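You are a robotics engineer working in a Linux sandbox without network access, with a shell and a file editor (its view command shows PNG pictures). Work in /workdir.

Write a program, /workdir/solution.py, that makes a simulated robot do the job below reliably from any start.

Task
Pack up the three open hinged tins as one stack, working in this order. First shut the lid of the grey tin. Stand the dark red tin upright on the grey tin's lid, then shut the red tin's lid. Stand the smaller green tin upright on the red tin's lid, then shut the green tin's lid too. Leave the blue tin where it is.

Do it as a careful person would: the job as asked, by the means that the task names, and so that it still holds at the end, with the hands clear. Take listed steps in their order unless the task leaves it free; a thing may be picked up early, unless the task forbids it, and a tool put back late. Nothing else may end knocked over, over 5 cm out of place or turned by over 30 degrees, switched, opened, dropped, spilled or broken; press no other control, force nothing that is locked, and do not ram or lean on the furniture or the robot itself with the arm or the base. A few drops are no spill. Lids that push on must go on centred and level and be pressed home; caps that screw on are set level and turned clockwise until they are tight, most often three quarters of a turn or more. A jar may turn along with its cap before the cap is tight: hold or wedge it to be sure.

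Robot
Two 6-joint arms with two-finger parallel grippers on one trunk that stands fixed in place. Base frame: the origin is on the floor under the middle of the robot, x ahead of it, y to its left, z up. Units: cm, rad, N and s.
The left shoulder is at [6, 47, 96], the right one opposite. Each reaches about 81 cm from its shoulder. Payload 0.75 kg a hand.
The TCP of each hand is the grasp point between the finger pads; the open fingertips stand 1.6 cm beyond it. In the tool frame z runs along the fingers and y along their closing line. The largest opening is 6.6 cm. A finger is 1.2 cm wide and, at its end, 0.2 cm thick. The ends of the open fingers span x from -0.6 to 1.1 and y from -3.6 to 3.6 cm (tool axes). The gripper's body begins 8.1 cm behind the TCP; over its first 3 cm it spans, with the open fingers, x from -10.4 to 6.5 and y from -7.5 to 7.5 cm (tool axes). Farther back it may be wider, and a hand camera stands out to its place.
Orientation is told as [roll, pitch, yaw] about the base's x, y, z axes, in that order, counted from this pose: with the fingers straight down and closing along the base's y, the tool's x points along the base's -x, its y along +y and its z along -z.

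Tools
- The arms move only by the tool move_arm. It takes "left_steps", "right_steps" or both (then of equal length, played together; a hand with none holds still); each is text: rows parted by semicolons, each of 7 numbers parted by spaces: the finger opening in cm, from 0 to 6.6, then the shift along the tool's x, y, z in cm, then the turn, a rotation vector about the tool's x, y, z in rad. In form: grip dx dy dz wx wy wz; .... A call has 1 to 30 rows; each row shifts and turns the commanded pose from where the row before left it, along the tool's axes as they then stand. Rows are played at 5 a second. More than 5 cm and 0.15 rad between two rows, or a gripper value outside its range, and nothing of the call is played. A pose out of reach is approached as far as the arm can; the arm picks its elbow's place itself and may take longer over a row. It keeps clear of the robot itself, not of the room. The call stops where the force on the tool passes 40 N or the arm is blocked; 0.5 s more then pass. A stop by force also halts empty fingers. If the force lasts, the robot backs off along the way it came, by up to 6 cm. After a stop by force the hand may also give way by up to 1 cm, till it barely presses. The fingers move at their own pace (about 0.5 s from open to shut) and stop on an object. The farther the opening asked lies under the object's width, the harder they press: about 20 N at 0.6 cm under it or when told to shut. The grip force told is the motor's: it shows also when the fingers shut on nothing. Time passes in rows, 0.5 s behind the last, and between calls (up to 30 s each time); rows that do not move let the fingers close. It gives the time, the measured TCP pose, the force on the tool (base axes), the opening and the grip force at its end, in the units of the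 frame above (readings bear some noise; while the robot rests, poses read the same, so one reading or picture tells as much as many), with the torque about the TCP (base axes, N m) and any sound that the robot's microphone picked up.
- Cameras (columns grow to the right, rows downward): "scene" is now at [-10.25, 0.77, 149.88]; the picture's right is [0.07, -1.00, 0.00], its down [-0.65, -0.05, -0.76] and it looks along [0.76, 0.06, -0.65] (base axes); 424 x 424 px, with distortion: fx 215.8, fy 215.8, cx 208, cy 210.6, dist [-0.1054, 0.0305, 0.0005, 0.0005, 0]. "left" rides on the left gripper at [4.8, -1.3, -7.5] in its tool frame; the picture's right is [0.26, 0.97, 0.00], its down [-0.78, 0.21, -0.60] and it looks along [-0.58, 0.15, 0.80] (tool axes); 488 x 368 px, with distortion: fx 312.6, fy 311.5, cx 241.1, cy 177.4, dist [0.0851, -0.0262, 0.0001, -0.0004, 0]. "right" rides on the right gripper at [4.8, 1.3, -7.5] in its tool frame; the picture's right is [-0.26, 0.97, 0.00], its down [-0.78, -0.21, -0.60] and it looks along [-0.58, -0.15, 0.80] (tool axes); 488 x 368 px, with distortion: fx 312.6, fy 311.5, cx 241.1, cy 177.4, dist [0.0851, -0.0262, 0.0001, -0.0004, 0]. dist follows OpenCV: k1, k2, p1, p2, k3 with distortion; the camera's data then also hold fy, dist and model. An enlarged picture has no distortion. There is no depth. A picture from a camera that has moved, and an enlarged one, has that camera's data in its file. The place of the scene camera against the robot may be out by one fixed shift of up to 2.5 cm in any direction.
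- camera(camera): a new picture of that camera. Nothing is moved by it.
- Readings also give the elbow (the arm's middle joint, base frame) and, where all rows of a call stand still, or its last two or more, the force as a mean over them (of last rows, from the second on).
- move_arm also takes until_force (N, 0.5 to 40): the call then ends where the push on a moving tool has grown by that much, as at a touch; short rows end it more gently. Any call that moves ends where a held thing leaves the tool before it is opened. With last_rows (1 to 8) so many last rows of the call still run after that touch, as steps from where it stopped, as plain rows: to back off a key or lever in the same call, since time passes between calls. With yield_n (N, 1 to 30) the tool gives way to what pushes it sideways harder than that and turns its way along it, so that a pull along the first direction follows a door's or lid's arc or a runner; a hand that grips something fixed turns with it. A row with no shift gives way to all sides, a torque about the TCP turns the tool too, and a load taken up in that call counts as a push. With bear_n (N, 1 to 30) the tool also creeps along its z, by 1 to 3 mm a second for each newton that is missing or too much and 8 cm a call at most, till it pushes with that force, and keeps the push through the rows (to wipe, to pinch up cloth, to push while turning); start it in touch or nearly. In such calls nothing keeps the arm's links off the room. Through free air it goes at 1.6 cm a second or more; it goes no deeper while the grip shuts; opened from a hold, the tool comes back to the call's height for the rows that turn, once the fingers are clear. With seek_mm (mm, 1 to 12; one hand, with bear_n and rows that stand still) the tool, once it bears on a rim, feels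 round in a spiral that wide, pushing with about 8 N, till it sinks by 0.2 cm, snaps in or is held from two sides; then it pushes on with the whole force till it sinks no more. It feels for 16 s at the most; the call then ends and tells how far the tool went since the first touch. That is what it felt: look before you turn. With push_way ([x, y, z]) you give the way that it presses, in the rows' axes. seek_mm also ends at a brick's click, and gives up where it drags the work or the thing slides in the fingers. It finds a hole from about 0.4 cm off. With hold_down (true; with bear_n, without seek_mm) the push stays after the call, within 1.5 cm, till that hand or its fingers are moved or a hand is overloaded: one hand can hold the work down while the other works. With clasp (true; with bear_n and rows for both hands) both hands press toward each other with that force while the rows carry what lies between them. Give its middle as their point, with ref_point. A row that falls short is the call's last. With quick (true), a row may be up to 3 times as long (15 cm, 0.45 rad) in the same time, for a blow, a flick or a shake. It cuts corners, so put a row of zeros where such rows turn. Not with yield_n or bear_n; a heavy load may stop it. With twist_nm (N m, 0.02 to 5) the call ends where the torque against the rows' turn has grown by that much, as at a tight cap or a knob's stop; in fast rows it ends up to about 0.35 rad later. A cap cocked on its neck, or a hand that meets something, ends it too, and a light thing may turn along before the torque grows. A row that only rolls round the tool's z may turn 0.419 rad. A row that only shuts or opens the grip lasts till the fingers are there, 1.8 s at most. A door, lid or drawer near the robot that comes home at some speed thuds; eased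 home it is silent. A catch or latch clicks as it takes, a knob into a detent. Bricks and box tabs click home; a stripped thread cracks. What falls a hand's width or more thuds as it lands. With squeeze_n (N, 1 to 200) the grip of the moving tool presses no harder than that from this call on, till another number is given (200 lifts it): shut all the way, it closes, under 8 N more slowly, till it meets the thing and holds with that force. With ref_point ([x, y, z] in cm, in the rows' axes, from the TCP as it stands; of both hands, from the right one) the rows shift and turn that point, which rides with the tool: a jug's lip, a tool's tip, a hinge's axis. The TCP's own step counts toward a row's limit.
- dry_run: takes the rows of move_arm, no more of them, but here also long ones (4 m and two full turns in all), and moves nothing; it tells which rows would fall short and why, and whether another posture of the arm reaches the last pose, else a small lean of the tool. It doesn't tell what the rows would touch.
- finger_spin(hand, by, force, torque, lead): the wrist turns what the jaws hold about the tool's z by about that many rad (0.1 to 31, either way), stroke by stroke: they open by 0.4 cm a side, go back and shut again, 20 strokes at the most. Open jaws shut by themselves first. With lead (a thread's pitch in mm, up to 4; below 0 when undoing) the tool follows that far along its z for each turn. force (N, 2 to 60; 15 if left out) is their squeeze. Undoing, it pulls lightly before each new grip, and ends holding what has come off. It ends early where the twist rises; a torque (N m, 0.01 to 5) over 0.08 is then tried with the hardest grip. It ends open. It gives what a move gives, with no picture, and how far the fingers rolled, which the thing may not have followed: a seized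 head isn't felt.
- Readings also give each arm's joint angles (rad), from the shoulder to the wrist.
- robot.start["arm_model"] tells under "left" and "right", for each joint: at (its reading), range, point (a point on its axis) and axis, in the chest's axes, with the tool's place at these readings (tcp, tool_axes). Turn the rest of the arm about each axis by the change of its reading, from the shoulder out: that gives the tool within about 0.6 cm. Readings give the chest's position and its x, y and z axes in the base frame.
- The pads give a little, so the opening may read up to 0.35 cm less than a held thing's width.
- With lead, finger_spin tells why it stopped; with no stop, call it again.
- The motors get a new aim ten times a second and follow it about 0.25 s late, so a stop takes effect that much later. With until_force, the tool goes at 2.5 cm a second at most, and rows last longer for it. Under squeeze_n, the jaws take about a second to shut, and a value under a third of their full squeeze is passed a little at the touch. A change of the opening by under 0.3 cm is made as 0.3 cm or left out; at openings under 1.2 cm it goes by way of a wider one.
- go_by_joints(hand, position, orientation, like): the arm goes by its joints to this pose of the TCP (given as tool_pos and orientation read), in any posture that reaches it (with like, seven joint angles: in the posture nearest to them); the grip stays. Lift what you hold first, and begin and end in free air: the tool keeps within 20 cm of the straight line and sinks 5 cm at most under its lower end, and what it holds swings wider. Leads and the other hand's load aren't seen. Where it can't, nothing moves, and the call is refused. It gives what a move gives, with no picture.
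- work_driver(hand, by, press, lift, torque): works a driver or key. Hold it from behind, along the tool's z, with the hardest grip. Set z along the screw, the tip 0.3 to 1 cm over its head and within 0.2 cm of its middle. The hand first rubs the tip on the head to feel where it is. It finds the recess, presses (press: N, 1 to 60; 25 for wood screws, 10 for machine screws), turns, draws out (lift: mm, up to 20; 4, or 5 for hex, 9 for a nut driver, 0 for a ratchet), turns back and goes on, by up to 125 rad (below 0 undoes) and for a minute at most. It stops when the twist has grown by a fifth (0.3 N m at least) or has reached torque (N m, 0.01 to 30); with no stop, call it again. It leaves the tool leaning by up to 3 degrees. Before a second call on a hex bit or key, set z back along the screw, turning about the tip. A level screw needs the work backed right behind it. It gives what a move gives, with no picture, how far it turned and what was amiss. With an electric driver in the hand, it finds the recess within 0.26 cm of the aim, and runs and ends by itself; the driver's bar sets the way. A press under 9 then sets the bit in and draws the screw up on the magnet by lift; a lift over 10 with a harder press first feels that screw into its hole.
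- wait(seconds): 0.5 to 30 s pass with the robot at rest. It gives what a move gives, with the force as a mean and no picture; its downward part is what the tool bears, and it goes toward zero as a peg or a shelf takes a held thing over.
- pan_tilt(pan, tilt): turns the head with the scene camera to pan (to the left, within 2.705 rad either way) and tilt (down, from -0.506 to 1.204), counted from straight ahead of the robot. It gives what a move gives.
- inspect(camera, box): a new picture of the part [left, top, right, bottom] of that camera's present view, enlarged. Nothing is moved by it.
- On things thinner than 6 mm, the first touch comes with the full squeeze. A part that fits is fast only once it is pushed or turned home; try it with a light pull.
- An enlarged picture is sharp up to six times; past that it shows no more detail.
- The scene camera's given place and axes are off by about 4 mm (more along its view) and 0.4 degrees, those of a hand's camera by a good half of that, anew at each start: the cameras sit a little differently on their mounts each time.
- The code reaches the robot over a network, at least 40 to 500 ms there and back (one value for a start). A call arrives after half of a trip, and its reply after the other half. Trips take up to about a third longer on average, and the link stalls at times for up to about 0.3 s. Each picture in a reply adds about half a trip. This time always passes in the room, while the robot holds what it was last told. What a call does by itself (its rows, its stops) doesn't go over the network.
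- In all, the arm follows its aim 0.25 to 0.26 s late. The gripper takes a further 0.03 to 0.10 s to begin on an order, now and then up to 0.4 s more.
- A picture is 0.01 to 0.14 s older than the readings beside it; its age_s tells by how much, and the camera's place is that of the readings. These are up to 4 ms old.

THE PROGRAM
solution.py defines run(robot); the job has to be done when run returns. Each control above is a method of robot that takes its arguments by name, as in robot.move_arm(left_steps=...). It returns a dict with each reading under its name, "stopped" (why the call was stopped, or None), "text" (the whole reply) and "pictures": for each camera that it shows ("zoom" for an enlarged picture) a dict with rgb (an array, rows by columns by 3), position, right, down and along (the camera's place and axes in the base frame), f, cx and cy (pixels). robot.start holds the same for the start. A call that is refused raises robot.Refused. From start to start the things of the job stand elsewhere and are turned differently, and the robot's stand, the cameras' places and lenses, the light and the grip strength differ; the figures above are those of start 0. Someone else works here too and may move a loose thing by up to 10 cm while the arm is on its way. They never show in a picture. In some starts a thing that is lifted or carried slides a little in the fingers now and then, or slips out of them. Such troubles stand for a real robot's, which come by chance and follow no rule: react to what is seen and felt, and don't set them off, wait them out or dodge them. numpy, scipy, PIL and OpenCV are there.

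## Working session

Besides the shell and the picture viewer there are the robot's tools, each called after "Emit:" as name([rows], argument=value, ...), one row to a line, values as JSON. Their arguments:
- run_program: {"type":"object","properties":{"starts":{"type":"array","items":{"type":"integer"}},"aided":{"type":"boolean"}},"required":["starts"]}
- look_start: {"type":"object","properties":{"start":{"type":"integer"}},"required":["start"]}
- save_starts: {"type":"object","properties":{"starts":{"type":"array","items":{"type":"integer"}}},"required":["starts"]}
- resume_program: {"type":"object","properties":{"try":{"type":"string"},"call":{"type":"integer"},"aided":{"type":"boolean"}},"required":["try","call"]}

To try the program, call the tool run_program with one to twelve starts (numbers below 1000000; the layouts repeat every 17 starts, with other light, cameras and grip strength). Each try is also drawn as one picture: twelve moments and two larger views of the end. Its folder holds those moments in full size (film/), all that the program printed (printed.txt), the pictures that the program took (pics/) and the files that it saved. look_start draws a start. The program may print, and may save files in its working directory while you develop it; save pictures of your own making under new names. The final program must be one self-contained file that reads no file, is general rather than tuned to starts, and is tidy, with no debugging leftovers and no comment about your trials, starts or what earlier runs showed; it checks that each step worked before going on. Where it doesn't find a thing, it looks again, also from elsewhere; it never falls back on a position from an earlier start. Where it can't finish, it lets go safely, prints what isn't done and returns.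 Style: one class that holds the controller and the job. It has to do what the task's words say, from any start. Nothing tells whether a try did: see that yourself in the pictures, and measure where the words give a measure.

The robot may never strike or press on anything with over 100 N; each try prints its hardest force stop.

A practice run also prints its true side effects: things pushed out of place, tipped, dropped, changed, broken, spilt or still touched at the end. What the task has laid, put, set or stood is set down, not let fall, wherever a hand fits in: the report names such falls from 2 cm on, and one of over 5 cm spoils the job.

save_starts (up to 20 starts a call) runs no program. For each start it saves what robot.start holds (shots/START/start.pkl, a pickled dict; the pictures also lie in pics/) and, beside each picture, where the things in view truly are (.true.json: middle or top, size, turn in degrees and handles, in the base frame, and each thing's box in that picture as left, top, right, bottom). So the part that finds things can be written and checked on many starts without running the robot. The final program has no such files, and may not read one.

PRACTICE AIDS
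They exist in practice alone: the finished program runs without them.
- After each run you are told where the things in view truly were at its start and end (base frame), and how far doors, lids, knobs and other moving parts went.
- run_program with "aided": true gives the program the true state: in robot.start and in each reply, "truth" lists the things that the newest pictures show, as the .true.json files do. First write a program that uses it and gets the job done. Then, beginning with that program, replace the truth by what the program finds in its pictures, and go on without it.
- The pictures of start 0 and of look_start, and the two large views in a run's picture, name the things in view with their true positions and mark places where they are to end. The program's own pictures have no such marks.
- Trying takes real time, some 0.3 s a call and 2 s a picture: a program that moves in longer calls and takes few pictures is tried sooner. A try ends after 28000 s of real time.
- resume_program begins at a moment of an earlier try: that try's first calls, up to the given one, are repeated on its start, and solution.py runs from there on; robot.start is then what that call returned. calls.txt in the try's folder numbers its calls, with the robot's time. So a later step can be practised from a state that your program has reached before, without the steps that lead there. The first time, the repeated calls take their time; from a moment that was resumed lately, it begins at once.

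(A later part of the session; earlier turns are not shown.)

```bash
        play = np.zeros((7, 7))
        play[:3, :3] = hand.rot * (1.0, 0.5, 1.0)
        play[3:6, 3:6] = hand.rot * (0.06, 0.15, 0.06)
        play[:3, 3:6] = np.cross(play[3:6, 3:6].T, guess.pos - hand.pos).T
        play[6, 6] = 0.015
        fits = [self.fit(picture, guess, play @ play.T, shift)
                for shift in (np.zeros(3), self.slide_match(picture, guess, 4)[1])]
        tin = max(fits, key=lambda fit: self.likeness(picture, fit))
        if self.state[grip.hand + "_gripper_width"] < 0.08:
            raise RuntimeError(f"the {name} tin is not in the fingers")
        if self.agreement(picture, tin) < 0.45:
            tin = guess
        self.tins[name] = tin
        self.held = name, grip._replace(hold=chain(inverse(tin), hand))
        return tin

    # ----- finding the hands -----

    def pattern_features(self, picture):
        """Places and descriptions of the features in the worktop's pattern."""
        free = 1 - picture["hidden"]
        for tin in self.tins.values():
            if project(picture, tin.pos)[1] > 40:
                free = free * (1 - self.outline_mask(picture, tin))
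        shade, places = self.plan_view(picture, np.log(picture["smooth"].mean(2) + 8), self.worktop, 0.12)
        free = np.float32(self.plan_view(picture, free, self.worktop, 0.12)[0] > 0.99)

        def local_mean(image):
            return cv2.blur(image * free, (45, 45)) / (cv2.blur(free, (45, 45)) + 1e-4)

        shade = (shade - local_mean(shade)) * free
        shade /= np.sqrt(np.abs(local_mean(shade ** 2))) + 0.03
        keys, descriptions = cv2.SIFT_create(3000).detectAndCompute(
            np.uint8(np.clip(128 + 50 * shade, 0, 255)), cv2.erode(np.uint8(free), np.ones((5, 5))))
        if not keys:
            return np.zeros((0, 3)), np.zeros((0, 128), np.float32)
        return places[0, 0] + 0.12 * np.array([(key.pt[1], key.pt[0], 0) for key in keys]), descriptions

    def note_worktop(self, points):
        """Widen the outline of what is known to be worktop."""
        points = np.float32(np.r_[self.worktop_points, points[:, :2]])
        self.worktop_points = cv2.convexHull(points)[:, 0]

    def locate_hand(self, hand):
        """Measure a hand's true pose by the worktop's pattern in its camera. Tells whether that worked."""
        picture = self.picture(hand)
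        seen, descriptions = self.pattern_features(picture)
        matches = cv2.BFMatcher().match(descriptions, self.landmarks[1]) if len(seen) else []
        seen = seen[[match.queryIdx for match in matches]]
        known = self.landmarks[0][[match.trainIdx for match in matches]]
        near = np.linalg.norm(seen - known, axis=1) < 16
        if near.sum() < 30:
            return False
        known, pixels = known[near], project(picture, seen[near])[0]
        agree = cv2.findHomography(known[:, :2], pixels, cv2.RANSAC, 2.5)[1].ravel() > 0
        if agree.sum() < 30:
            return False
        axes = np.array([picture["right"], picture["down"], picture["along"]])
        lens = np.array([[picture["f"], 0, picture["cx"]], [0, picture["f"], picture["cy"]], [0, 0, 1]])
        _, rot, offset = cv2.solvePnP(known[agree], pixels[agree], lens, None,
                                      turn_vector(axes), -axes @ picture["position"], True)
        true_axes = turn(rot.ravel())
        twist, tool = true_axes.T @ axes, self.reading(hand).pos
        shift = -true_axes.T @ offset.ravel() + twist @ (tool - picture["position"]) - tool
        if np.linalg.norm(turn_vector(twist)) > 0.2 or np.linalg.norm(shift) > 5:
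            return False
        self.shift[hand], self.twist[hand] = shift, twist
        self.shifts_seen.append(shift)
        self.note_worktop(known[agree])
        return True

    def sight_worktop(self, hand, point):
        """Hold a hand high, with its camera toward a point of the worktop, and locate it."""
        shoulder = self.links[hand][0]
        toward = unit((point - shoulder) * (1, 1, 0))
        distance = np.clip((point - shoulder) @ toward - 14, 24, 40)
        heading = np.arctan2(toward[1], toward[0])
        for swing in (0.0, 0.3, -0.3):
            rot = turn((heading + swing) * Z) @ turn(-0.1 * Y) @ DOWN
            self.travel(hand, Pose(np.r_[(shoulder + distance * toward)[:2], self.worktop + 25], rot))
            if self.locate_hand(hand):
                return
        raise RuntimeError(f"the {hand} hand's camera does not recognise the worktop")

E
cat > src/40_plan.py <<'E'
    # ----- planning -----

    def grips_on(self, name, lid):
        """Ways to pinch an open tin by its lid or a wall, as poses of the tool in the tin's frame."""
        length, width, height = SIZES[name]
        tin = Tin(name, np.zeros(3), np.eye(3), lid)
        hinge = hinge_of(tin)
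        has_tall_contents = name == "red"
        depth, opening, cost = (0.2, 3.0, 3.0) if has_tall_contents else (1.5, 4.4, 0.3)
        sites = [(np.array([0, (WALL - width) / 2, height - depth]), -Z, X, opening, cost)]
        sites += [(np.array([side * (length - WALL) / 2, -0.3, height - depth]), -Z, Y, opening, cost + 0.2)
                  for side in (-1, 1)]
        if lid > LID_OPEN - 0.2:
            sites.append((hinge.pos + hinge.rot @ (0, 2.3 - width, LID_THICK / 2), hinge.rot[:, 1], X, 6.0, 0.0))
        grips = []
        for (point, inward, along, opening, cost), lean, flip in itertools.product(
                sites, np.radians(range(-70, 71, 10)), (1, -1)):
            fingers, closing = inward * np.cos(lean) + along * np.sin(lean), flip * np.cross(inward, along)
            rot = np.column_stack([np.cross(closing, fingers), closing, fingers])
            centres, radii = self.tool_spheres(opening)
            for aside in np.sign(lean) * np.array([0, -1, 1, -2, -3]):
                hold = Pose(point + aside * along, rot)
                way_in = backed_off(hold, np.array([[0], [2], [4]])).pos[:, None] + centres @ rot.T
                if clearance(way_in, radii, hollow_parts_of(tin)).min() > 0.9:
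                    grips += [Grip(hand, hold, opening, cost + 0.1 * abs(aside) + 0.3 * lean ** 2) for hand in HANDS]
                    break
        return grips

    def grip_costs(self, grips, tin):
        """For each grip the arm's strain in reaching a tin at this pose; inf where it can't, or would touch."""
        costs = np.full(len(grips), np.inf)
        for hand in HANDS:
            mine = np.flatnonzero([grip.hand == hand for grip in grips])
            poses = chain(tin, stacked([grips[index].hold for index in mine]))
            strain = np.maximum.reduce([self.strain(hand, pose) for pose in
                                        (poses, backed_off(poses, STANDOFF), raised(poses, HOVER))])
            poses, mine, strain = Pose(*(part[strain < 1] for part in poses)), mine[strain < 1], strain[strain < 1]
            if len(mine):
                gaps = np.minimum.reduce([clearance(*self.arm_spheres(hand, pose, 6.0), self.obstacles(hand, tin.name))
                                          for pose in (poses, backed_off(poses, STANDOFF))])
                costs[mine] = np.where(gaps > 1.2, strain ** 2 + np.maximum(3 - gaps, 0) / 2, np.inf)
        return costs

    def carry_way(self, grip, tin, goal):
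        """Poses of the tool that carry a tin, as low as the things in between allow, to just over its goal."""
        sweep = turn_vector(goal.rot @ tin.rot.T)
        centres, radii = self.tool_spheres(0.7)
        load = Tin(tin.name, np.zeros(3), np.eye(3), tin.lid)
        grid = np.array(list(itertools.product(np.linspace(-1, 1, 7), np.linspace(-1, 1, 5), (-1, 1))))
        centres = np.vstack([grip.hold.pos + centres @ grip.hold.rot.T]
                            + [box.centre + (grid * box.half) @ box.rot.T for box in parts_of(load)[:2]])
        radii = np.r_[radii - 1.2, np.zeros(2 * len(grid))]
        boxes = self.obstacles(grip.hand, tin.name)
        long_way = [-2 * np.pi * np.sign(sweep[2])] if abs(sweep[2]) > 2 else []
        for extra in [0.0] + long_way:
            span = np.linalg.norm((goal.pos - tin.pos)[:2]) + 10 * abs(sweep[2] + extra)
            share = np.linspace(0, 1, int(span / 1.2) + 2)[:, None]
            rots = turn(share * extra * Z) @ turn(share * sweep) @ tin.rot
            places = (tin.pos + share * (goal.pos - tin.pos)) * (1, 1, 0) + (self.worktop + HOVER) * Z
            places[-1, 2] = goal.pos[2] + HOVER
            for _ in range(60):
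                tight = clearance(places[:, None] + centres @ np.swapaxes(rots, 1, 2), radii, boxes) < HOVER - 0.4
                if not tight.any():
                    break
                places[tight, 2] += 0.5
            apart = np.maximum(np.abs(share - share.T) * span - 1.3, 0)
            places[:, 2] = np.max(places[:, 2] - 2 * apart, axis=1)
            way = chain(Pose(places, rots), grip.hold)
            joints = self.joints_for(grip.hand, way)
            if (self.strain(grip.hand, way).max() < (1.35 if self.held else 1.05)
                    and np.abs(np.diff(joints, axis=0)).max() < 1
                    and clearance(*self.arm_spheres(grip.hand, way, 0.7), boxes).min() > 1):
                return [Pose(*pose) for pose in zip(*way)]
        return None

    def best_grip(self, grips, tin, goal):
        """The cost and the grip that best bring a tin to a goal, or None."""
        costs = self.grip_costs(grips, tin) + self.grip_costs(grips, goal) + [grip.cost for grip in grips]
        for index in np.argsort(costs)[:8]:
            if np.isfinite(costs[index]) and self.carry_way(grips[index], tin, goal):
                return costs[index], grips[index]
        return None

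    def place_on(self, name, below, swing):
        """A tin as it would stand in the middle of another's lid, turned by so much against it."""
        base = self.tins[below]
        return self.tins[name]._replace(pos=np.r_[base.pos[:2], top_of(base)],
                                        rot=turn((yaw_of(base.rot) + swing) * Z))

    def stopovers(self, grips, tin, goal):
        """Free places on the worktop where the tin can be set down and gripped anew, the best first."""
        own = np.array([grip.cost for grip in grips])
        first, second = self.grip_costs(grips, tin) + own, self.grip_costs(grips, goal) + own
        useful = np.isfinite(first) | np.isfinite(second)
        if not (np.isfinite(first).any() and np.isfinite(second).any()):
            return []
        grips, first, second = list(itertools.compress(grips, useful)), first[useful], second[useful]
        found = []
        for x, y, swing in itertools.product(range(30, 62, 4), range(-30, 31, 4), np.radians(range(0, 360, 30))):
            spot = tin._replace(pos=np.array([x, y, self.worktop]), rot=turn(swing * Z) @ goal.rot)
            corners = np.vstack([corners_of(box) for box in parts_of(spot)[:2]])
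            inside = min(cv2.pointPolygonTest(self.worktop_points, corner[:2].tolist(), True) for corner in corners[:8])
            if inside < 1 or clearance(np.r_[corners, [spot.pos]], 0, self.parts_but(tin.name)) < 5.5:
                continue
            there = self.grip_costs(grips, spot)
            cost = np.min(first + there) + np.min(second + there) + 0.01 * np.linalg.norm(spot.pos - tin.pos)
            if np.isfinite(cost):
                found.append((cost, spot))
        return [spot for _, spot in sorted(found, key=lambda entry: entry[0])]

    @staticmethod
    def push_pose(tin, rot, angle, gap):
        """The pose of the tool whose shut fingertips are so far off the lid's top at that angle."""
        hinge = hinge_of(tin._replace(lid=angle))
        tip = min((rot @ (x, 0, 1.6) for x in (-0.6, 1.1)), key=lambda corner: corner @ hinge.rot[:, 2])
        return Pose(hinge.pos + hinge.rot @ (0, 1.6 - SIZES[tin.name][1], LID_THICK + gap) - tip, rot)

    def best_push(self, tin):
        """The cost, the hand, its attitude and its starting pose for pushing a lid shut, or None."""
        best = None
        angles = np.linspace(tin.lid, 0, 6)
        for hand, heading, lean in itertools.product(HANDS, np.radians(range(-90, 91, 15)), np.radians((25, 40, 55, 70))):
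            rot = turn(heading * Z) @ turn(-lean * Y) @ DOWN
            behind = self.push_pose(tin, rot, tin.lid, 3.0)
            start, end = raised(backed_off(behind, 4), 3), raised(backed_off(self.push_pose(tin, rot, 0, 3), 3), 2)
            poses = stacked([self.push_pose(tin, rot, angle, 0) for angle in angles] + [behind, end, start])
            strain = self.strain(hand, poses).max()
            facing = -rot[:, 2] @ hinge_of(tin).rot[:, 2]
            cost = strain ** 2 + 0.6 * (1 - facing) + 0.5 * (lean - 0.5) ** 2
            if strain > 1 or (best and cost > best[0]):
                continue
            centres, radii = self.arm_spheres(hand, poses, 0.0)
            gaps = [clearance(centres, radii, self.obstacles(hand, tin.name)).min(),
                    clearance(centres[6], radii, parts_of(tin)) + 0.5,
                    clearance(*self.arm_spheres(hand, start, WIDE_OPEN), self.obstacles(hand)) - 1]
            gaps += [clearance(spheres[12:], radii[12:], parts_of(tin._replace(lid=angle)))
                     for spheres, angle in zip(centres, angles)]
            if min(gaps) > 1.5:
                best = cost, hand, start, end
        return best

E
cat > src/50_job.py <<'E'
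    # ----- the steps -----

    def locate_for(self, hand, poses):
        """Locate a hand, but take back as much of its twist as the poses ahead need to stay in reach."""
        self.locate_hand(hand)
        twist = turn_vector(self.twist[hand])
        for share in (1.0, 0.6, 0.3, 0.0):
            self.twist[hand] = turn(share * twist)
            if self.strain(hand, stacked(poses)).max() < 1.25:
                return

    def shut_lid(self, name):
        """Push a lid round its hinge with the shut fingertips."""
        plan = self.best_push(self.tins[name])
        if plan is None:
            raise RuntimeError(f"no hand reaches the {name} tin's lid")
        _, hand, start, end = plan
        self.travel(hand, start)
        self.locate_for(hand, [start, end])
        if not self.stays_put(name):
            raise RuntimeError(f"the {name} tin has moved")
        tin = self.tins[name]
        self.set_jaws(hand, 0.0)
        self.settle(hand, self.push_pose(tin, start.rot, tin.lid, 3.0), 0.5, 1.5)
        for first, last, pace in ((tin.lid, 0.9, 1.0), (0.9, 0.45, 0.8), (0.45, 0.12, 0.4), (0.12, 0.0, 0.3)):
            if last < tin.lid:
                angles = np.linspace(min(first, tin.lid), last, 6)
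                self.follow(hand, [self.push_pose(tin, start.rot, angle, 0.1) for angle in angles[1:]], pace)
        self.tins[name] = tin._replace(lid=0.0)
        self.follow(hand, [raised(self.hand_pose(hand), 2.5), end], 1.5)

    def pick_up(self, name, grip):
        hand, pose = grip.hand, chain(self.tins[name], grip.hold)
        self.travel(hand, backed_off(pose, STANDOFF))
        self.locate_for(hand, [pose, raised(pose, HOVER)])
        self.set_jaws(hand, grip.opening)
        for distance, within in ((STANDOFF, 0.6), (3.5, 0.4)):
            self.settle(hand, backed_off(pose, distance), within, 1.5)
            if not self.stays_put(name):
                self.withdraw(hand)
                raise RuntimeError(f"the {name} tin has moved")
            pose = chain(self.tins[name], grip.hold)
        self.settle(hand, pose)
        self.set_jaws(hand, 0.0)
        if not 0.08 < self.state[hand + "_gripper_width"] < 1.3:
            self.set_jaws(hand, grip.opening)
            self.withdraw(hand)
            raise RuntimeError(f"the fingers missed the {name} tin")
        self.held = name, grip._replace(hold=chain(inverse(self.tins[name]), self.hand_pose(hand)))
        self.settle(hand, raised(self.hand_pose(hand), HOVER), 0.6)

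    def carry(self, find_goal):
        """Bring the held tin over its goal, looking at both anew after the climb and at the end."""
        for _ in range(6):
            tin, goal, grip = self.watch_held(), find_goal(), self.held[1]
            if np.linalg.norm((tin.pos - goal.pos)[:2]) < 1.5 and abs(yaw_of(goal.rot.T @ tin.rot)) < 0.15:
                return goal
            way = self.carry_way(grip, tin, goal)
            if way is None:
                raise RuntimeError(f"there is no way to carry the {tin.name} tin")
            now = self.hand_pose(grip.hand)
            heights = np.array([pose.pos[2] for pose in way])
            if heights.max() > now.pos[2] + 2.5:
                way = way[:np.argmax(heights > heights.max() - 0.6) + 1]
            way = [raised(pose, max(0, min(now.pos[2], heights[-1]) - pose.pos[2])) for pose in way]
            self.follow(grip.hand, way, 1.8)
            self.settle(grip.hand, way[-1], 0.6)
        raise RuntimeError(f"the {self.held[0]} tin does not arrive over its place")

    def set_down(self, goal):
        """Level the held tin over its goal and lower it till it stands."""
        hand = self.held[1].hand
        for gap, within in ((1.5, 0.3), (1.5, 0.3), (0.6, 0.3), (-0.1, 0.3), (-0.2, 0.3)):
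            tin = self.tins[self.held[0]]
            aim = raised(goal, gap)
            sweep = turn_vector(aim.rot @ tin.rot.T)
            if gap > 0 and np.linalg.norm(tin.pos - aim.pos) < within and np.linalg.norm(sweep) < 0.03:
                continue
            if gap < 0:
                if tin.pos[2] < goal.pos[2] + 0.2:
                    break
                aim, sweep = aim._replace(pos=np.r_[tin.pos[:2], aim.pos[2]]), np.zeros(3)
            for share in (1.0, 0.6, 0.3, 0.0):
                pose = chain(aim._replace(rot=turn(share * sweep) @ tin.rot), self.held[1].hold)
                if self.strain(hand, pose) < 1.35:
                    break
            if gap < 0:
                self.follow(hand, [pose], 0.4)
            else:
                self.settle(hand, pose, 0.25, 0.8)
            self.watch_held()
        name, grip = self.held
        tin = self.tins[name]
        self.tins[name] = tin._replace(pos=np.r_[tin.pos[:2], goal.pos[2]], rot=turn(yaw_of(tin.rot) * Z))
        self.release()

    def release(self):
        grip, self.held = self.held[1], None
        self.set_jaws(grip.hand, grip.opening)
        self.withdraw(grip.hand)

    def withdraw(self, hand):
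        """Draw the fingers straight back."""
        pose = self.hand_pose(hand)
        for distance in (2.0, STANDOFF):
            self.follow(hand, [backed_off(pose, distance)], 1.5)

    def move_tin(self, name, grip, find_goal):
        """Carry a tin to its goal; if that fails with the tin still in the fingers, put it back."""
        origin = self.tins[name]
        try:
            self.pick_up(name, grip)
            self.set_down(self.carry(find_goal))
        except RuntimeError:
            if self.held and self.state[grip.hand + "_gripper_width"] > 0.08:
                self.set_down(self.carry(lambda: origin))
            raise

    def stack(self, name, below):
        """Stand a tin on another, by way of a stopover where no single grip will do."""
        tin = self.tins[name]
        grips = self.grips_on(name, tin.lid)
        plans = []
        for swing, extra in ((0.0, 0.0), (np.pi, 1.0)):
            goal = self.place_on(name, below, swing)
            push, carry = self.best_push(goal), self.best_grip(grips, tin, goal)
            if push and carry:
                plans.append((push[0] + carry[0] + extra, swing, carry[1]))
        if plans:
            _, swing, grip = min(plans, key=lambda plan: plan[0])

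            def find_goal():
                if not self.track(below):
                    self.search(below)
                return self.place_on(name, below, swing)

            return self.move_tin(name, grip, find_goal)
        for spot in self.stopovers(grips, tin, self.place_on(name, below, 0.0))[:12]:
            carry = self.best_grip(grips, tin, spot)
            if carry and self.best_grip(grips, spot, self.place_on(name, below, 0.0)):
                return self.move_tin(name, carry[1], lambda: spot)
        raise RuntimeError(f"no hand can bring the {name} tin to the {below} one")

    # ----- the job -----

    def is_on(self, name, below):
        """Whether a tin stands near the middle of another's lid; a shut one is not taken up again."""
        tin = self.tins[name]
        offset = np.linalg.norm((tin.pos - self.tins[below].pos)[:2])
        return self.support_of(tin) == below and (offset < 2 or tin.lid < 1.2)

    def steps_left(self):
        """What is still to do, in order: (words, method, its arguments)."""
        steps = []
        for name, below in (("grey", None), ("red", "grey"), ("green", "red")):
            if below and not self.is_on(name, below):
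                steps.append((f"stand the {name} tin on the {below} one", self.stack, (name, below)))
            if self.tins[name].lid > LID_SHUT:
                steps.append((f"shut the {name} tin", self.shut_lid, (name,)))
        return steps

    def clear_hands(self):
        if self.held:
            self.release()
        for hand in HANDS:
            self.park(hand)

    def run(self):
        undone = ["find the tins"]
        for _ in range(20):
            try:
                self.clear_hands()
                if self.landmarks is None:
                    self.first_survey()
                else:
                    self.survey()
                steps = self.steps_left()
                undone = [words for words, _, _ in steps]
                if not steps:
                    print("The three tins are stacked and shut.")
                    return
                if not self.shifts_seen:
                    grey = self.tins["grey"].pos
                    self.sight_worktop(HANDS[int(grey[1] < 0)], grey - 8 * X)
                    continue
                _, step, arguments = steps[0]
                step(*arguments)
            except (RuntimeError, self.robot.Refused) as trouble:
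                print(f"Setback: {trouble}")
        print("Not done: " + "; ".join(undone))


def run(robot):
    TinStacker(robot).run()
E
cat > dev/hooks.py <<'E'


# ================= development logging =================
import pickle, time, traceback
NAMES={'red':'mending tin','grey':'pocket change tin','green':'plant label tin','blue':'flower bulb tin'}
np.set_printoptions(precision=2,suppress=True,linewidth=200)
_LOG=[]; _REC=[]
def _log(s,*a): _LOG.append('%6.1f '%s.state.get('time_s',0)+' '.join(str(x) for x in a))
def _tin(t): return f"{t.name} {t.pos} yaw {np.degrees(yaw_of(t.rot)):.1f} tilt {np.degrees(tilt_of(t.rot)):.1f} lid {np.degrees(t.lid):.1f}"
def _true(s,name):
    d={t['name']:t for t in s.state.get('truth',[])}; m=NAMES[name]; o=''
    if m in d: o+=f" TRUE {d[m]['centre'][:2]} foot {d[m]['centre'][2]-SIZES[name][2]/2:.2f} yaw {d[m]['yaw']} tilt {d[m]['tilt']}"
    if m+' lid' in d: o+=f" lid {d[m+' lid']['now']}"
    return o
def _wrap(name,after=None,before=None):
    f=getattr(TinStacker,name)
    def g(s,*a,**k):
        if before: before(s,*a,**k)
        t0=time.process_time()
        try: r=f(s,*a,**k)
        except Exception as e:
            _log(s,'!!',name,repr(e)[:200]); raise
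        s._dt=time.process_time()-t0
        if after: after(s,r,*a,**k)
        return r
    setattr(TinStacker,name,g)
def _pic(s,r,camera,box=None):
    s._last=r; s._n=getattr(s,'_n',-1)+1
    _REC.append(dict(pic={k:v for k,v in r.items() if k not in('votes','smooth','hidden','rgb')},png=cv2.imencode('.png',r['rgb'])[1],hid=cv2.imencode('.png',np.uint8(r['hidden']))[1],camera=camera,
        tins={n:tuple(t) for n,t in s.tins.items()},worktop=s.worktop,truth=s.state.get('truth'),t=s.state.get('time_s')))
def _seen(tag):
    def f(s,r,name=None,*a,**k):
        name=name or s.held[0]; t=s.tins[name]; _REC[-1]['fit']=tuple(t); _REC[-1]['tag']=tag
        _log(s,f' {tag}#{s._n}',r if isinstance(r,(bool,np.bool_)) else '',_tin(t),'ag %.2f'%s.agreement(s._last,t),_true(s,name),('w %.2f'%s.state[s.held[1].hand+'_gripper_width']) if s.held else '')
    return f
def _fol(s,r,hand,poses,pace):
    p=s.hand_pose(hand); e=p.pos-poses[-1].pos
    _log(s,'   mv',hand[0],poses[-1].pos,'err',e,'%.1f'%np.degrees(np.linalg.norm(turn_vector(p.rot.T@poses[-1].rot))),'F %.0f'%np.linalg.norm(s.state[hand+'_force']),'str %.2f'%s.strain(hand,p))
def _call(s,r,control,**k):
    s._calls=getattr(s,'_calls',0)+1
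    for l in r['text'].split('\n'):
        if 'heard' in l or 'short' in l or 'slip' in l: _log(s,'   ~',l[:200])
    if r.get('stopped'): _log(s,'   STOPPED',r['stopped'],'call',s._calls)
_wrap('call',_call); _wrap('picture',_pic); _wrap('track',_seen('track')); _wrap('search',_seen('search')); _wrap('watch_held',_seen('held')); _wrap('follow',_fol)
_wrap('locate_hand',lambda s,r,h:_log(s,f' locate#{s._n}',h,r,s.shift[h],np.degrees(turn_vector(s.twist[h]))))
_wrap('set_jaws',lambda s,r,h,o:_log(s,'   jaws',h[0],o,s.state[h+'_gripper_width'],s.state[h+'_gripper_force']) if o<1 else None)
_wrap('shut_lid',None,lambda s,n:_log(s,'SHUT',n,'call',s._calls)); _wrap('stack',None,lambda s,n,b:_log(s,'STACK',n,b,'call',s._calls))
_wrap('move_tin',None,lambda s,n,g,f:_log(s,'MOVE',n,g.hand,g.hold.pos,'z',g.hold.rot[:,2],'x',g.hold.rot[:,0],g.opening))
_wrap('release',None,lambda s:_log(s,' release',_true(s,s.held[0])))
_wrap('stopovers',lambda s,r,*a:_log(s,' stopovers',len(r),[_tin(t) for t in r[:2]],'%.1fs'%s._dt))
def run(robot):
    s=TinStacker(robot)
    try: s.run()
    except Exception: _LOG.append(traceback.format_exc()); raise
    finally:
        open('log.txt','w').write('\n'.join(_LOG)+'\n'); pickle.dump(_REC,open('rec.pkl','wb'))
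E
cat > build.sh <<'E'
#!/bin/bash
cd /workdir; cat src/[0-9]*.py > dev/lib.py
if [ "$1" = dev ]; then cat dev/lib.py dev/hooks.py > solution.py; else cp dev/lib.py solution.py; fi
python3 -m py_compile solution.py && wc -l solution.py
E
chmod +x build.sh; ./build.sh dev
cat > dev/fake.py <<'E'
import pickle,json,time,sys
from lib import *
np.set_printoptions(precision=2,suppress=True,linewidth=200)
NAMES={'red':'mending tin','grey':'pocket change tin','green':'plant label tin'}
class R:
    Refused=KeyError
def make(s):
    r=R(); r.start=pickle.load(open(f'/workdir/shots/{s}/start.pkl','rb')); c=TinStacker(r); c.worktop=91.4
    for h,sg in (('left',1),('right',-1)): c.state[h+'_tool_pos']=[28,47*sg,118]
    d={t['name']:t for t in json.load(open(f'/workdir/shots/{s}/pics/000_scene.true.json'))['things']}
    for n,m in NAMES.items():
        L=d[m+' lid']; ax=-unit(np.array(L['axis'])); Rr=np.column_stack([ax,np.cross(Z,ax),Z])
        c.tins[n]=Tin(n,np.array(L['pivot'])-Rr@(0,SIZES[n][1]/2,SIZES[n][2]+.1),Rr,LID_OPEN)
    c.tins['blue']=Tin('blue',c.tins['grey'].pos+(22,0,0),c.tins['grey'].rot,0.)
    c.note_worktop(np.array([[29,-36],[29,50],[80,50],[80,-36.]]))
    return c
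def simulate(c):
    out=[]
    def mv(name,grip,fg):
        goal=fg(); out.append(f"[{name} {grip.hand[0]} {'lid' if grip.opening==6 else 'wall'} x{grip.hold.pos[0]:.0f} tilt{np.degrees(np.arccos(-grip.hold.rot[2,2])):.0f} cam{'dn' if grip.hold.rot[2,0]<0 else 'up'} s{c.strain(grip.hand,chain(c.tins[name],grip.hold)):.1f}/{c.strain(grip.hand,chain(goal,grip.hold)):.1f} ->({goal.pos[0]:.0f},{goal.pos[1]:.0f},{np.degrees(yaw_of(goal.rot)):.0f})]")
        c.route(grip.hand,backed_off(chain(c.tins[name],grip.hold),STANDOFF))
        c.tins[name]=goal
    def sh(name):
        p=c.best_push(c.tins[name])
        if p is None: raise RuntimeError('no push '+name)
        c.route(p[1],p[2])
        out.append(f"{p[1][0]}{np.degrees(np.arccos(-p[2].rot[2,2])):.0f}/{p[0]:.1f}"); c.tins[name]=c.tins[name]._replace(lid=0.)
    c.move_tin=mv; c.shut_lid=sh; c.track=lambda *a:True
    try:
        for _ in range(9):
            st=c.steps_left()
            if not st: break
            st[0][1](*st[0][2])
    except RuntimeError as e: out.append('FAIL '+str(e))
    return out
if __name__=='__main__':
    for s in range(17):
        t0=time.time(); print(s,*simulate(make(s)),'%.0fs'%(time.time()-t0))
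E
cd dev; python3 fake.py
```

```text
1110 solution.py
0 l55/0.3 [red l lid x0 tilt27 camdn s0.0/0.0 ->(41,10,90)] l55/0.3 [green r wall x0 tilt10 camup s0.0/0.3 ->(34,-10,90)] [green l lid x0 tilt43 camdn s0.2/0.0 ->(41,10,90)] l55/0.4 2s
1 l55/0.3 [red l lid x0 tilt43 camup s0.0/0.0 ->(53,12,90)] l70/0.4 [green r lid x0 tilt52 camdn s0.0/0.0 ->(46,-10,90)] [green l lid x0 tilt62 camdn s0.4/0.0 ->(53,12,90)] l70/0.5 2s
2 l55/0.3 [red l lid x0 tilt27 camdn s0.0/0.0 ->(34,5,90)] l55/0.4 [green r wall x1 tilt50 camdn s0.0/0.7 ->(34,5,90)] l55/0.4 1s
3 l55/0.3 [red l lid x0 tilt35 camup s0.0/0.0 ->(48,10,90)] l55/0.4 [green r wall x0 tilt30 camdn s0.0/0.1 ->(42,-10,90)] [green l lid x0 tilt52 camup s0.3/0.0 ->(48,10,90)] l70/0.4 2s
4 l70/0.4 [red l lid x0 tilt43 camup s0.0/0.0 ->(46,5,90)] l55/0.4 [green r lid x0 tilt27 camdn s0.0/0.0 ->(46,-18,120)] [green r lid x0 tilt71 camup s0.0/0.3 ->(46,5,90)] l70/0.4 2s
5 l55/0.3 [red l lid x0 tilt35 camdn s0.0/0.0 ->(38,5,90)] l55/0.4 [green r wall x0 tilt10 camdn s0.0/0.0 ->(38,-18,30)] [green r lid x0 tilt62 camdn s0.0/0.1 ->(38,5,90)] l70/0.4 2s
6 l55/0.3 [red l lid x0 tilt35 camup s0.0/0.0 ->(49,10,90)] l55/0.4 [green r lid x0 tilt27 camdn s0.0/0.0 ->(38,-6,120)] [green l lid x0 tilt52 camdn s0.2/0.0 ->(49,10,90)] l70/0.4 2s
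7 l55/0.3 [red l lid x0 tilt35 camup s0.0/0.0 ->(53,17,90)] l55/0.3 [green r lid x0 tilt27 camup s0.0/0.0 ->(38,-2,150)] [green l lid x0 tilt62 camdn s0.2/0.0 ->(53,17,90)] l70/0.4 2s
8 l55/0.3 [red l lid x0 tilt35 camup s0.0/0.0 ->(53,15,90)] l55/0.4 [green r wall x0 tilt40 camdn s0.0/0.5 ->(46,-6,90)] [green l lid x0 tilt52 camup s0.2/0.1 ->(53,15,90)] l70/0.4 2s
9 r55/0.4 [red r lid x-1 tilt62 camdn s0.3/0.0 ->(53,-10,90)] r70/0.4 [green r lid x0 tilt71 camdn s0.8/0.0 ->(53,-10,90)] r70/0.5 1s
10 l55/0.3 [red l lid x0 tilt27 camdn s0.0/0.0 ->(35,5,90)] l55/0.4 [green r lid x0 tilt43 camdn s0.4/0.6 ->(35,5,90)] l70/0.4 1s
11 l70/0.4 [red l lid x0 tilt43 camup s0.0/0.1 ->(50,5,90)] l70/0.5 [green r wall x0 tilt10 camdn s0.0/0.0 ->(34,-14,90)] [green l lid x0 tilt52 camdn s0.5/0.4 ->(50,5,90)] l70/0.5 2s
12 l55/0.3 [red l lid x0 tilt43 camup s0.0/0.0 ->(53,12,90)] l70/0.4 [green l lid x0 tilt52 camup s0.3/0.2 ->(53,12,90)] l70/0.5 1s
13 l55/0.3 [red l lid x0 tilt35 camup s0.0/0.0 ->(53,16,90)] l55/0.4 [green l lid x0 tilt52 camup s0.3/0.1 ->(53,16,90)] l70/0.4 1s
14 r55/1.1 [red l lid x0 tilt21 camdn s0.0/0.0 ->(50,22,90)] [red l lid x0 tilt18 camup s0.0/0.0 ->(50,22,90)] [red l lid x0 tilt18 camup s0.0/0.0 ->(50,22,90)] [red l lid x0 tilt18 camup s0.0/0.0 ->(50,22,90)] [red l lid x0 tilt18 camup s0.0/0.0 ->(50,22,90)] [red l lid x0 tilt18 camup s0.0/0.0 ->(50,22,90)] [red l lid x0 tilt18 camup s0.0/0.0 ->(50,22,90)] [red l lid x0 tilt18 camup s0.0/0.0 ->(50,22,90)] 8s
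15 l70/0.4 [red l lid x0 tilt43 camup s0.0/0.0 ->(47,5,90)] l55/0.4 [green r lid x0 tilt71 camup s0.0/0.3 ->(47,5,90)] l70/0.4 1s
16 l70/0.4 [red l lid x0 tilt43 camup s0.0/0.1 ->(53,10,90)] l70/0.4 [green r lid x0 tilt35 camdn s0.0/0.0 ->(38,-6,60)] [green l lid x0 tilt62 camdn s0.0/0.1 ->(53,10,90)] l70/0.5 2s
```

```bash
cd /workdir && ls && wc -l src/* dev/*.py && cat src/00_head.py src/10_arm.py
```

```text
__pycache__
build.sh
dev
mont.py
pics
runs
shots
solution.py
src
start0
tools_show.py
   146 src/00_head.py
   183 src/10_arm.py
   153 src/20_vision.py
   237 src/30_look.py
   141 src/40_plan.py
   194 src/50_job.py
    54 dev/base.py
    19 dev/e1.py
    42 dev/e2.py
    25 dev/e3.py
    38 dev/fake.py
    15 dev/geo.py
    56 dev/hooks.py
  1054 dev/lib.py
    14 dev/t1.py
    14 dev/t2.py
    27 dev/t3.py
    21 dev/t4.py
    39 dev/t5.py
    37 dev/vt.py
  2509 total
"""Stack three hinged tins and shut their lids.

The tins are found by fitting a box-and-lid model to camera pictures. They are too wide for the
jaws, so they are carried open, pinched by the lid or a wall, and shut with the fingertips.
Units are cm and rad. A tin's frame has its origin in the middle of its foot, x along the hinge,
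y toward the hinge and z up.
"""
import itertools
from collections import namedtuple

import cv2
import numpy as np
from scipy.spatial.transform import Rotation

Tin = namedtuple("Tin", "name pos rot lid")
Box = namedtuple("Box", "centre rot half")
Pose = namedtuple("Pose", "pos rot")
Grip = namedtuple("Grip", "hand hold opening cost")

SIZES = {"grey": (15.0, 9.0, 5.5), "red": (15.0, 9.0, 5.5),
         "green": (11.5, 8.0, 6.5), "blue": (11.5, 8.0, 6.5)}
WALL = 0.3
LID_GAP, LID_THICK, LID_OVERHANG = 0.15, 0.62, 0.15
TAB_HALF = (1.6, 0.8, 0.3)
LID_OPEN = np.radians(108)
LID_SHUT = np.radians(3)
USUAL_WORKTOP = 90.0

WIDE_OPEN = 6.6
STANDOFF = 7.0
HOVER = 2.8

X, Y, Z = np.eye(3)
CORNERS = np.array(list(itertools.product((-1, 1), repeat=3)), float)
DOWN = np.diag([-1.0, 1.0, -1.0])
HANDS = ("left", "right")


def turn(vector):
    return Rotation.from_rotvec(vector).as_matrix()


def turn_vector(rot):
    return Rotation.from_matrix(rot).as_rotvec()


def unit(vector):
    return vector / np.linalg.norm(vector, axis=-1, keepdims=True)


def wrap(angle):
    return (angle + np.pi) % (2 * np.pi) - np.pi


def yaw_of(rot):
    return np.arctan2(rot[1, 0], rot[0, 0])


def tilt_of(rot):
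    return np.arccos(np.clip(rot[2, 2], -1, 1))


def chain(first, second):
    """A pose given in the frame of another, as seen from outside. Both may be stacks of poses."""
    return Pose(first.pos + (first.rot @ second.pos[..., None])[..., 0], first.rot @ second.rot)


def inverse(pose):
    rot = np.swapaxes(pose.rot, -1, -2)
    return Pose(-(rot @ pose.pos[..., None])[..., 0], rot)


def stacked(poses):
    return Pose(np.array([pose.pos for pose in poses]), np.array([pose.rot for pose in poses]))


def backed_off(pose, distance):
    return Pose(pose.pos - distance * pose.rot[..., 2], pose.rot)


def raised(pose, height):
    return pose._replace(pos=pose.pos + height * Z)


def corners_of(box):
    return box.centre + (CORNERS * box.half) @ box.rot.T


def hinge_of(tin):
    """The lid's frame: on the hinge, with -y along the lid and z out of its top."""
    _, width, height = SIZES[tin.name]
    return Pose(tin.pos + tin.rot @ (0, width / 2, height + LID_GAP), tin.rot @ turn(-tin.lid * X))


def parts_of(tin):
    """A tin's body, lid and tab as boxes."""
    length, width, height = SIZES[tin.name]
    at, rot = hinge_of(tin)
    return [Box(tin.pos + tin.rot[:, 2] * height / 2, tin.rot, np.array([length, width, height]) / 2),
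            Box(at + rot @ (0, -width / 2, LID_THICK / 2), rot,
                np.array([length + 2 * LID_OVERHANG, width, LID_THICK]) / 2),
            Box(at + rot @ (0, -width - TAB_HALF[1], LID_THICK / 2), rot, np.array(TAB_HALF))]


def hollow_parts_of(tin):
    """A tin's floor, walls, lid and tab as boxes."""
    body, lid, tab = parts_of(tin)
    plates = []
    for side in (-Z, X, -X, Y, -Y):
        plates.append(Box(body.centre + body.rot @ (side * (body.half - WALL / 2)), body.rot,
                          np.where(side == 0, body.half, WALL / 2)))
    return plates + [lid, tab]


def top_of(tin):
    """The height of a shut tin's lid."""
    return tin.pos[2] + SIZES[tin.name][2] + LID_GAP + LID_THICK


def clearance(centres, radii, boxes):
    """The least gap between a set of spheres and the boxes, for each set in a stack."""
    least = np.full(centres.shape[:-2], np.inf)
    for box in boxes:
        outside = np.maximum(np.abs((centres - box.centre) @ box.rot) - box.half, 0)
        least = np.minimum(least, (np.linalg.norm(outside, axis=-1) - radii).min(-1))
    return least


def project(picture, points):
    """Pixels and depths of points in a picture without distortion."""
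    ray = np.asarray(points) - picture["position"]
    depth = np.maximum(ray @ picture["along"], 0.5)
    plane = np.stack([ray @ picture["right"], ray @ picture["down"]], -1) / depth[..., None]
    return picture["f"] * plane + (picture["cx"], picture["cy"]), depth


def ray_entry(eye, points, box, margin):
    """Where the rays from the eye to the points enter a box (1 is at the point, inf is a miss)."""
    start = (eye - box.centre) @ box.rot
    step = (points - eye) @ box.rot
    step = np.where(np.abs(step) < 1e-9, 1e-9, step)
    one, other = (-box.half - margin - start) / step, (box.half + margin - start) / step
    enter, leave = np.minimum(one, other).max(1), np.maximum(one, other).min(1)
    return np.where((enter < leave) & (leave > 0), enter, np.inf)


class TinStacker:
    """The controller and the job.

    Everything is planned in the frame in which the scene camera sees the room. For each hand a
    shift and a twist, measured with its own camera, lead from its readings into that frame.
    A step that goes wrong raises RuntimeError; the job then looks afresh and goes on from there.
    """

    def __init__(self, robot):
        self.robot = robot
        self.state = dict(robot.start)
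        self.lenses = robot.start["pictures"]
        self.links = {}
        for hand in HANDS:
            model = robot.start["arm_model"][hand]
            joints = np.array([model["point"][1], model["point"][3], model["point"][5], model["tcp"]])
            self.links[hand] = (joints[0] + self.state["chest position"],
                                *np.linalg.norm(np.diff(joints, axis=0), axis=1))
        self.opening = dict.fromkeys(HANDS, WIDE_OPEN)
        self.shift = {hand: np.zeros(3) for hand in HANDS}
        self.twist = {hand: np.eye(3) for hand in HANDS}
        self.shifts_seen = []
        self.tins = {}
        self.worktop = None
        self.worktop_points = np.zeros((0, 2))
        self.landmarks = None
        self.head = None
        self.held = None

    # ----- the arms' geometry -----

    def joints_for(self, hand, pose):
        """Waist, upper arm and forearm angles and the wrist's roll, bend and spin for a stack of poses."""
        shoulder, upper, fore, tool = self.links[hand]
        rot = self.twist[hand].T @ pose.rot
        wrist = pose.pos - self.shift[hand] - tool * rot[..., 2] - shoulder
        far = np.linalg.norm(wrist, axis=-1)
        waist, lean = np.arctan2(wrist[..., 1], wrist[..., 0]), np.arccos(wrist[..., 2] / far)
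        upper_lean = lean - np.arccos(np.clip((upper ** 2 + far ** 2 - fore ** 2) / (2 * upper * far), -1, 1))
        fore_lean = lean + np.arccos(np.clip((fore ** 2 + far ** 2 - upper ** 2) / (2 * fore * far), -1, 1))
        local = turn(-fore_lean[..., None] * Y) @ turn(-waist[..., None] * Z) @ rot
        return np.stack([waist, upper_lean, fore_lean, np.arctan2(local[..., 1, 2], local[..., 0, 2]),
                         np.arccos(np.clip(local[..., 2, 2], -1, 1)),
                         np.arctan2(local[..., 2, 1], -local[..., 2, 0])], -1)

    def arm_at(self, hand, joints):
        """The elbow, the wrist and the tool's pose for a stack of joint angles."""
        shoulder, upper, fore, tool = self.links[hand]
        waist, upper_lean, fore_lean, roll, bend, spin = np.moveaxis(joints[..., None], -2, 0)
        forearm = turn(waist * Z) @ turn(fore_lean * Y)
        elbow = shoulder + self.shift[hand] + upper * (turn(waist * Z) @ turn(upper_lean * Y))[..., 2]
        wrist = elbow + fore * forearm[..., 2]
        rot = forearm @ turn(roll * Z) @ turn(bend * Y) @ turn(spin * Z)
        return elbow, wrist, Pose(wrist + tool * rot[..., 2], self.twist[hand] @ rot)

    def strain(self, hand, pose):
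        """How near the arm is to a limit or a singular posture: 0 is at ease, 1 is as far as plans go."""
        _, upper, fore, roll, bend, spin = np.moveaxis(self.joints_for(hand, pose), -1, 0)
        return np.maximum.reduce([(1.15 - fore + upper) / 0.5, (fore - upper - 2.2) / 0.4, (upper - 1.1) / 0.2,
                                  (bend - 1.75) / 0.3, (0.7 - bend) / 0.35, (np.abs(roll) - 1.5) / 0.6,
                                  (np.abs(spin) - 2.2) / 0.55, np.zeros_like(bend)])

    @staticmethod
    def tool_spheres(opening):
        """Spheres that fill the fingers (the first twelve) and the gripper, in the tool's frame."""
        spheres = [(0.2, side * (opening / 2 + radius - 0.2), z, radius)
                   for z, radius in ((1.0, 0.6), (-0.4, 0.8), (-1.9, 1.0), (-3.4, 1.3), (-5.0, 1.6), (-6.8, 1.9))
                   for side in (-1, 1)]
        spheres += [(x, y, -10.0, 2.0) for x in (-2.5, 0, 2.5) for y in (-5.8, -2.9, 0, 2.9, 5.8)]
        spheres += [(4.9, y, -8.8, 2.0) for y in (-1.3, 1.3)]
        spheres += [(x, y, z, 2.2) for x in (-5.5, -8.4) for y in (-2, 2) for z in (-10.3, -13.5)]
        spheres += [(0, 0, z, 3.8) for z in (-13.5, -17, -20)]
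        spheres = np.array(spheres)
        return spheres[:, :3], spheres[:, 3]

    def arm_spheres(self, hand, pose, opening):
        """Spheres that fill the tool and the forearm, for a stack of poses."""
        elbow, wrist, _ = self.arm_at(hand, self.joints_for(hand, pose))
        centres, radii = self.tool_spheres(opening)
        tool = pose.pos[..., None, :] + centres @ np.swapaxes(pose.rot, -1, -2)
        forearm = elbow[..., None, :] + np.linspace(0, 0.9, 8)[:, None] * (wrist - elbow)[..., None, :]
        return np.concatenate([tool, forearm], -2), np.r_[radii, np.full(8, 3.6)]

    def parts_but(self, name=None):
        return [box for tin in self.tins.values() if tin.name != name for box in parts_of(tin)]

    def obstacles(self, hand, but=None):
        """The worktop, the other hand and the tins as boxes."""
        other = self.hand_pose(HANDS[hand == "left"])
        return [Box((self.worktop - 10) * Z, np.eye(3), np.array([200.0, 200.0, 10.0])),
                Box(backed_off(other, 11).pos, other.rot, np.array([10.0, 8.0, 13.0]))] + self.parts_but(but)

    # ----- moving -----

    def call(self, control, **arguments):
        reply = getattr(self.robot, control)(**arguments)
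        self.state.update(reply)
        return reply

    def reading(self, hand):
        rot = Rotation.from_euler("xyz", self.state[hand + "_orientation"]).as_matrix() @ DOWN
        return Pose(np.array(self.state[hand + "_tool_pos"], float), rot)

    def hand_pose(self, hand):
        pos, rot = self.reading(hand)
        return Pose(pos + self.shift[hand], self.twist[hand] @ rot)

    def play(self, hand, rows, **options):
        for first in range(0, len(rows), 30):
            text = "; ".join(" ".join(f"{value:.4f}" for value in (self.opening[hand], *row))
                             for row in rows[first:first + 30])
            stopped = self.call("move_arm", **{hand + "_steps": text}, **options)["stopped"]
            if stopped:
                raise RuntimeError(f"the {hand} arm was stopped: {stopped}")

    def follow(self, hand, poses, pace):
        """Go through the poses at so many cm a row, easing in and out."""
        path = stacked([self.hand_pose(hand), *poses])
        shifts = np.diff(path.pos, axis=0)
        turns = turn_vector(path.rot[1:] @ np.swapaxes(path.rot[:-1], 1, 2))
        costs = np.maximum(np.linalg.norm(shifts, axis=1) / pace,
                           np.linalg.norm(turns, axis=1) / min(0.12, 0.06 * pace)) + 1e-6
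        marks = np.r_[0, np.cumsum(costs)]
        count = int(np.ceil(marks[-1])) + (marks[-1] > 1)
        speeds = np.minimum(1, 0.5 * np.minimum(np.arange(1, count + 1), np.arange(count, 0, -1)))
        rows, last = [], Pose(path.pos[0], path.rot[0])
        for mark in np.cumsum(speeds) / speeds.sum() * marks[-1]:
            leg = min(np.searchsorted(marks, mark, "right") - 1, len(costs) - 1)
            share = (mark - marks[leg]) / costs[leg]
            pose = Pose(path.pos[leg] + share * shifts[leg], turn(share * turns[leg]) @ path.rot[leg])
            rot = self.twist[hand].T @ last.rot
            rows.append([*(rot.T @ (pose.pos - last.pos)), *turn_vector(last.rot.T @ pose.rot)])
            last = pose
        self.play(hand, rows)

    def settle(self, hand, pose, within=0.25, pace=1.0):
        """Go to a pose nearby and take up what the soft joints lag behind."""
        for _ in range(3):
            now = self.hand_pose(hand)
            if (np.linalg.norm(now.pos - pose.pos) < within
                    and np.linalg.norm(turn_vector(now.rot.T @ pose.rot)) < 0.08 * within):
                return
            self.follow(hand, [pose], pace)

    def set_jaws(self, hand, opening):
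        if opening != self.opening[hand]:
            self.opening[hand] = opening
            self.play(hand, [np.zeros(6)] * 3)

    def route(self, hand, goal):
        """Poses along a way to the goal, straight in the joints or by one detour, that keeps off the tins."""
        first, last = self.joints_for(hand, self.hand_pose(hand)), self.joints_for(hand, goal)
        detours = [(first + last) / 2]
        for back, share in itertools.product((0.15, 0.3, 0.5), (0.5, 0.8, 0.2, 1.0, 0.0)):
            detours.append(first + share * (last - first) - (0, back, back / 2, 0, 0, 0))
        ways = []
        for detour in detours:
            way = self.arm_at(hand, np.r_[np.linspace(first, detour, 16), np.linspace(detour, last, 16)])[2]
            gaps = clearance(*self.arm_spheres(hand, way, self.opening[hand]), self.obstacles(hand))
            gone = np.r_[0, np.cumsum(np.linalg.norm(np.diff(way.pos, axis=0), axis=1))]
            wanted = np.minimum.reduce([np.full(32, 4.0), gaps[0] + 0.2 * gone, gaps[-1] + 0.2 * (gone[-1] - gone)])
            ways.append((min(np.min(gaps - wanted), -0.1), -len(ways), gaps.min() - min(gaps[0], gaps[-1], 1.5), way))
        _, _, spare, way = max(ways, key=lambda entry: entry[:2])
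        if spare < -0.3:
            raise RuntimeError(f"there is no free way for the {hand} arm")
        return [Pose(*pose) for pose in zip(*way)][1:]

    def travel(self, hand, goal):
        self.follow(hand, self.route(hand, goal), 3.5)

    def park(self, hand):
        """Bring a hand out of the camera's way, in front of its shoulder."""
        self.twist[hand] = np.eye(3)
        if self.shifts_seen:
            self.shift[hand] = np.median(self.shifts_seen, axis=0)
        home = Pose(self.links[hand][0] + self.shift[hand] + (22, 0, 22), DOWN)
        if np.linalg.norm(self.hand_pose(hand).pos - home.pos) > 5:
            if self.worktop is None:
                self.follow(hand, [home], 3.5)
            else:
                self.travel(hand, home)
        self.set_jaws(hand, WIDE_OPEN)
```

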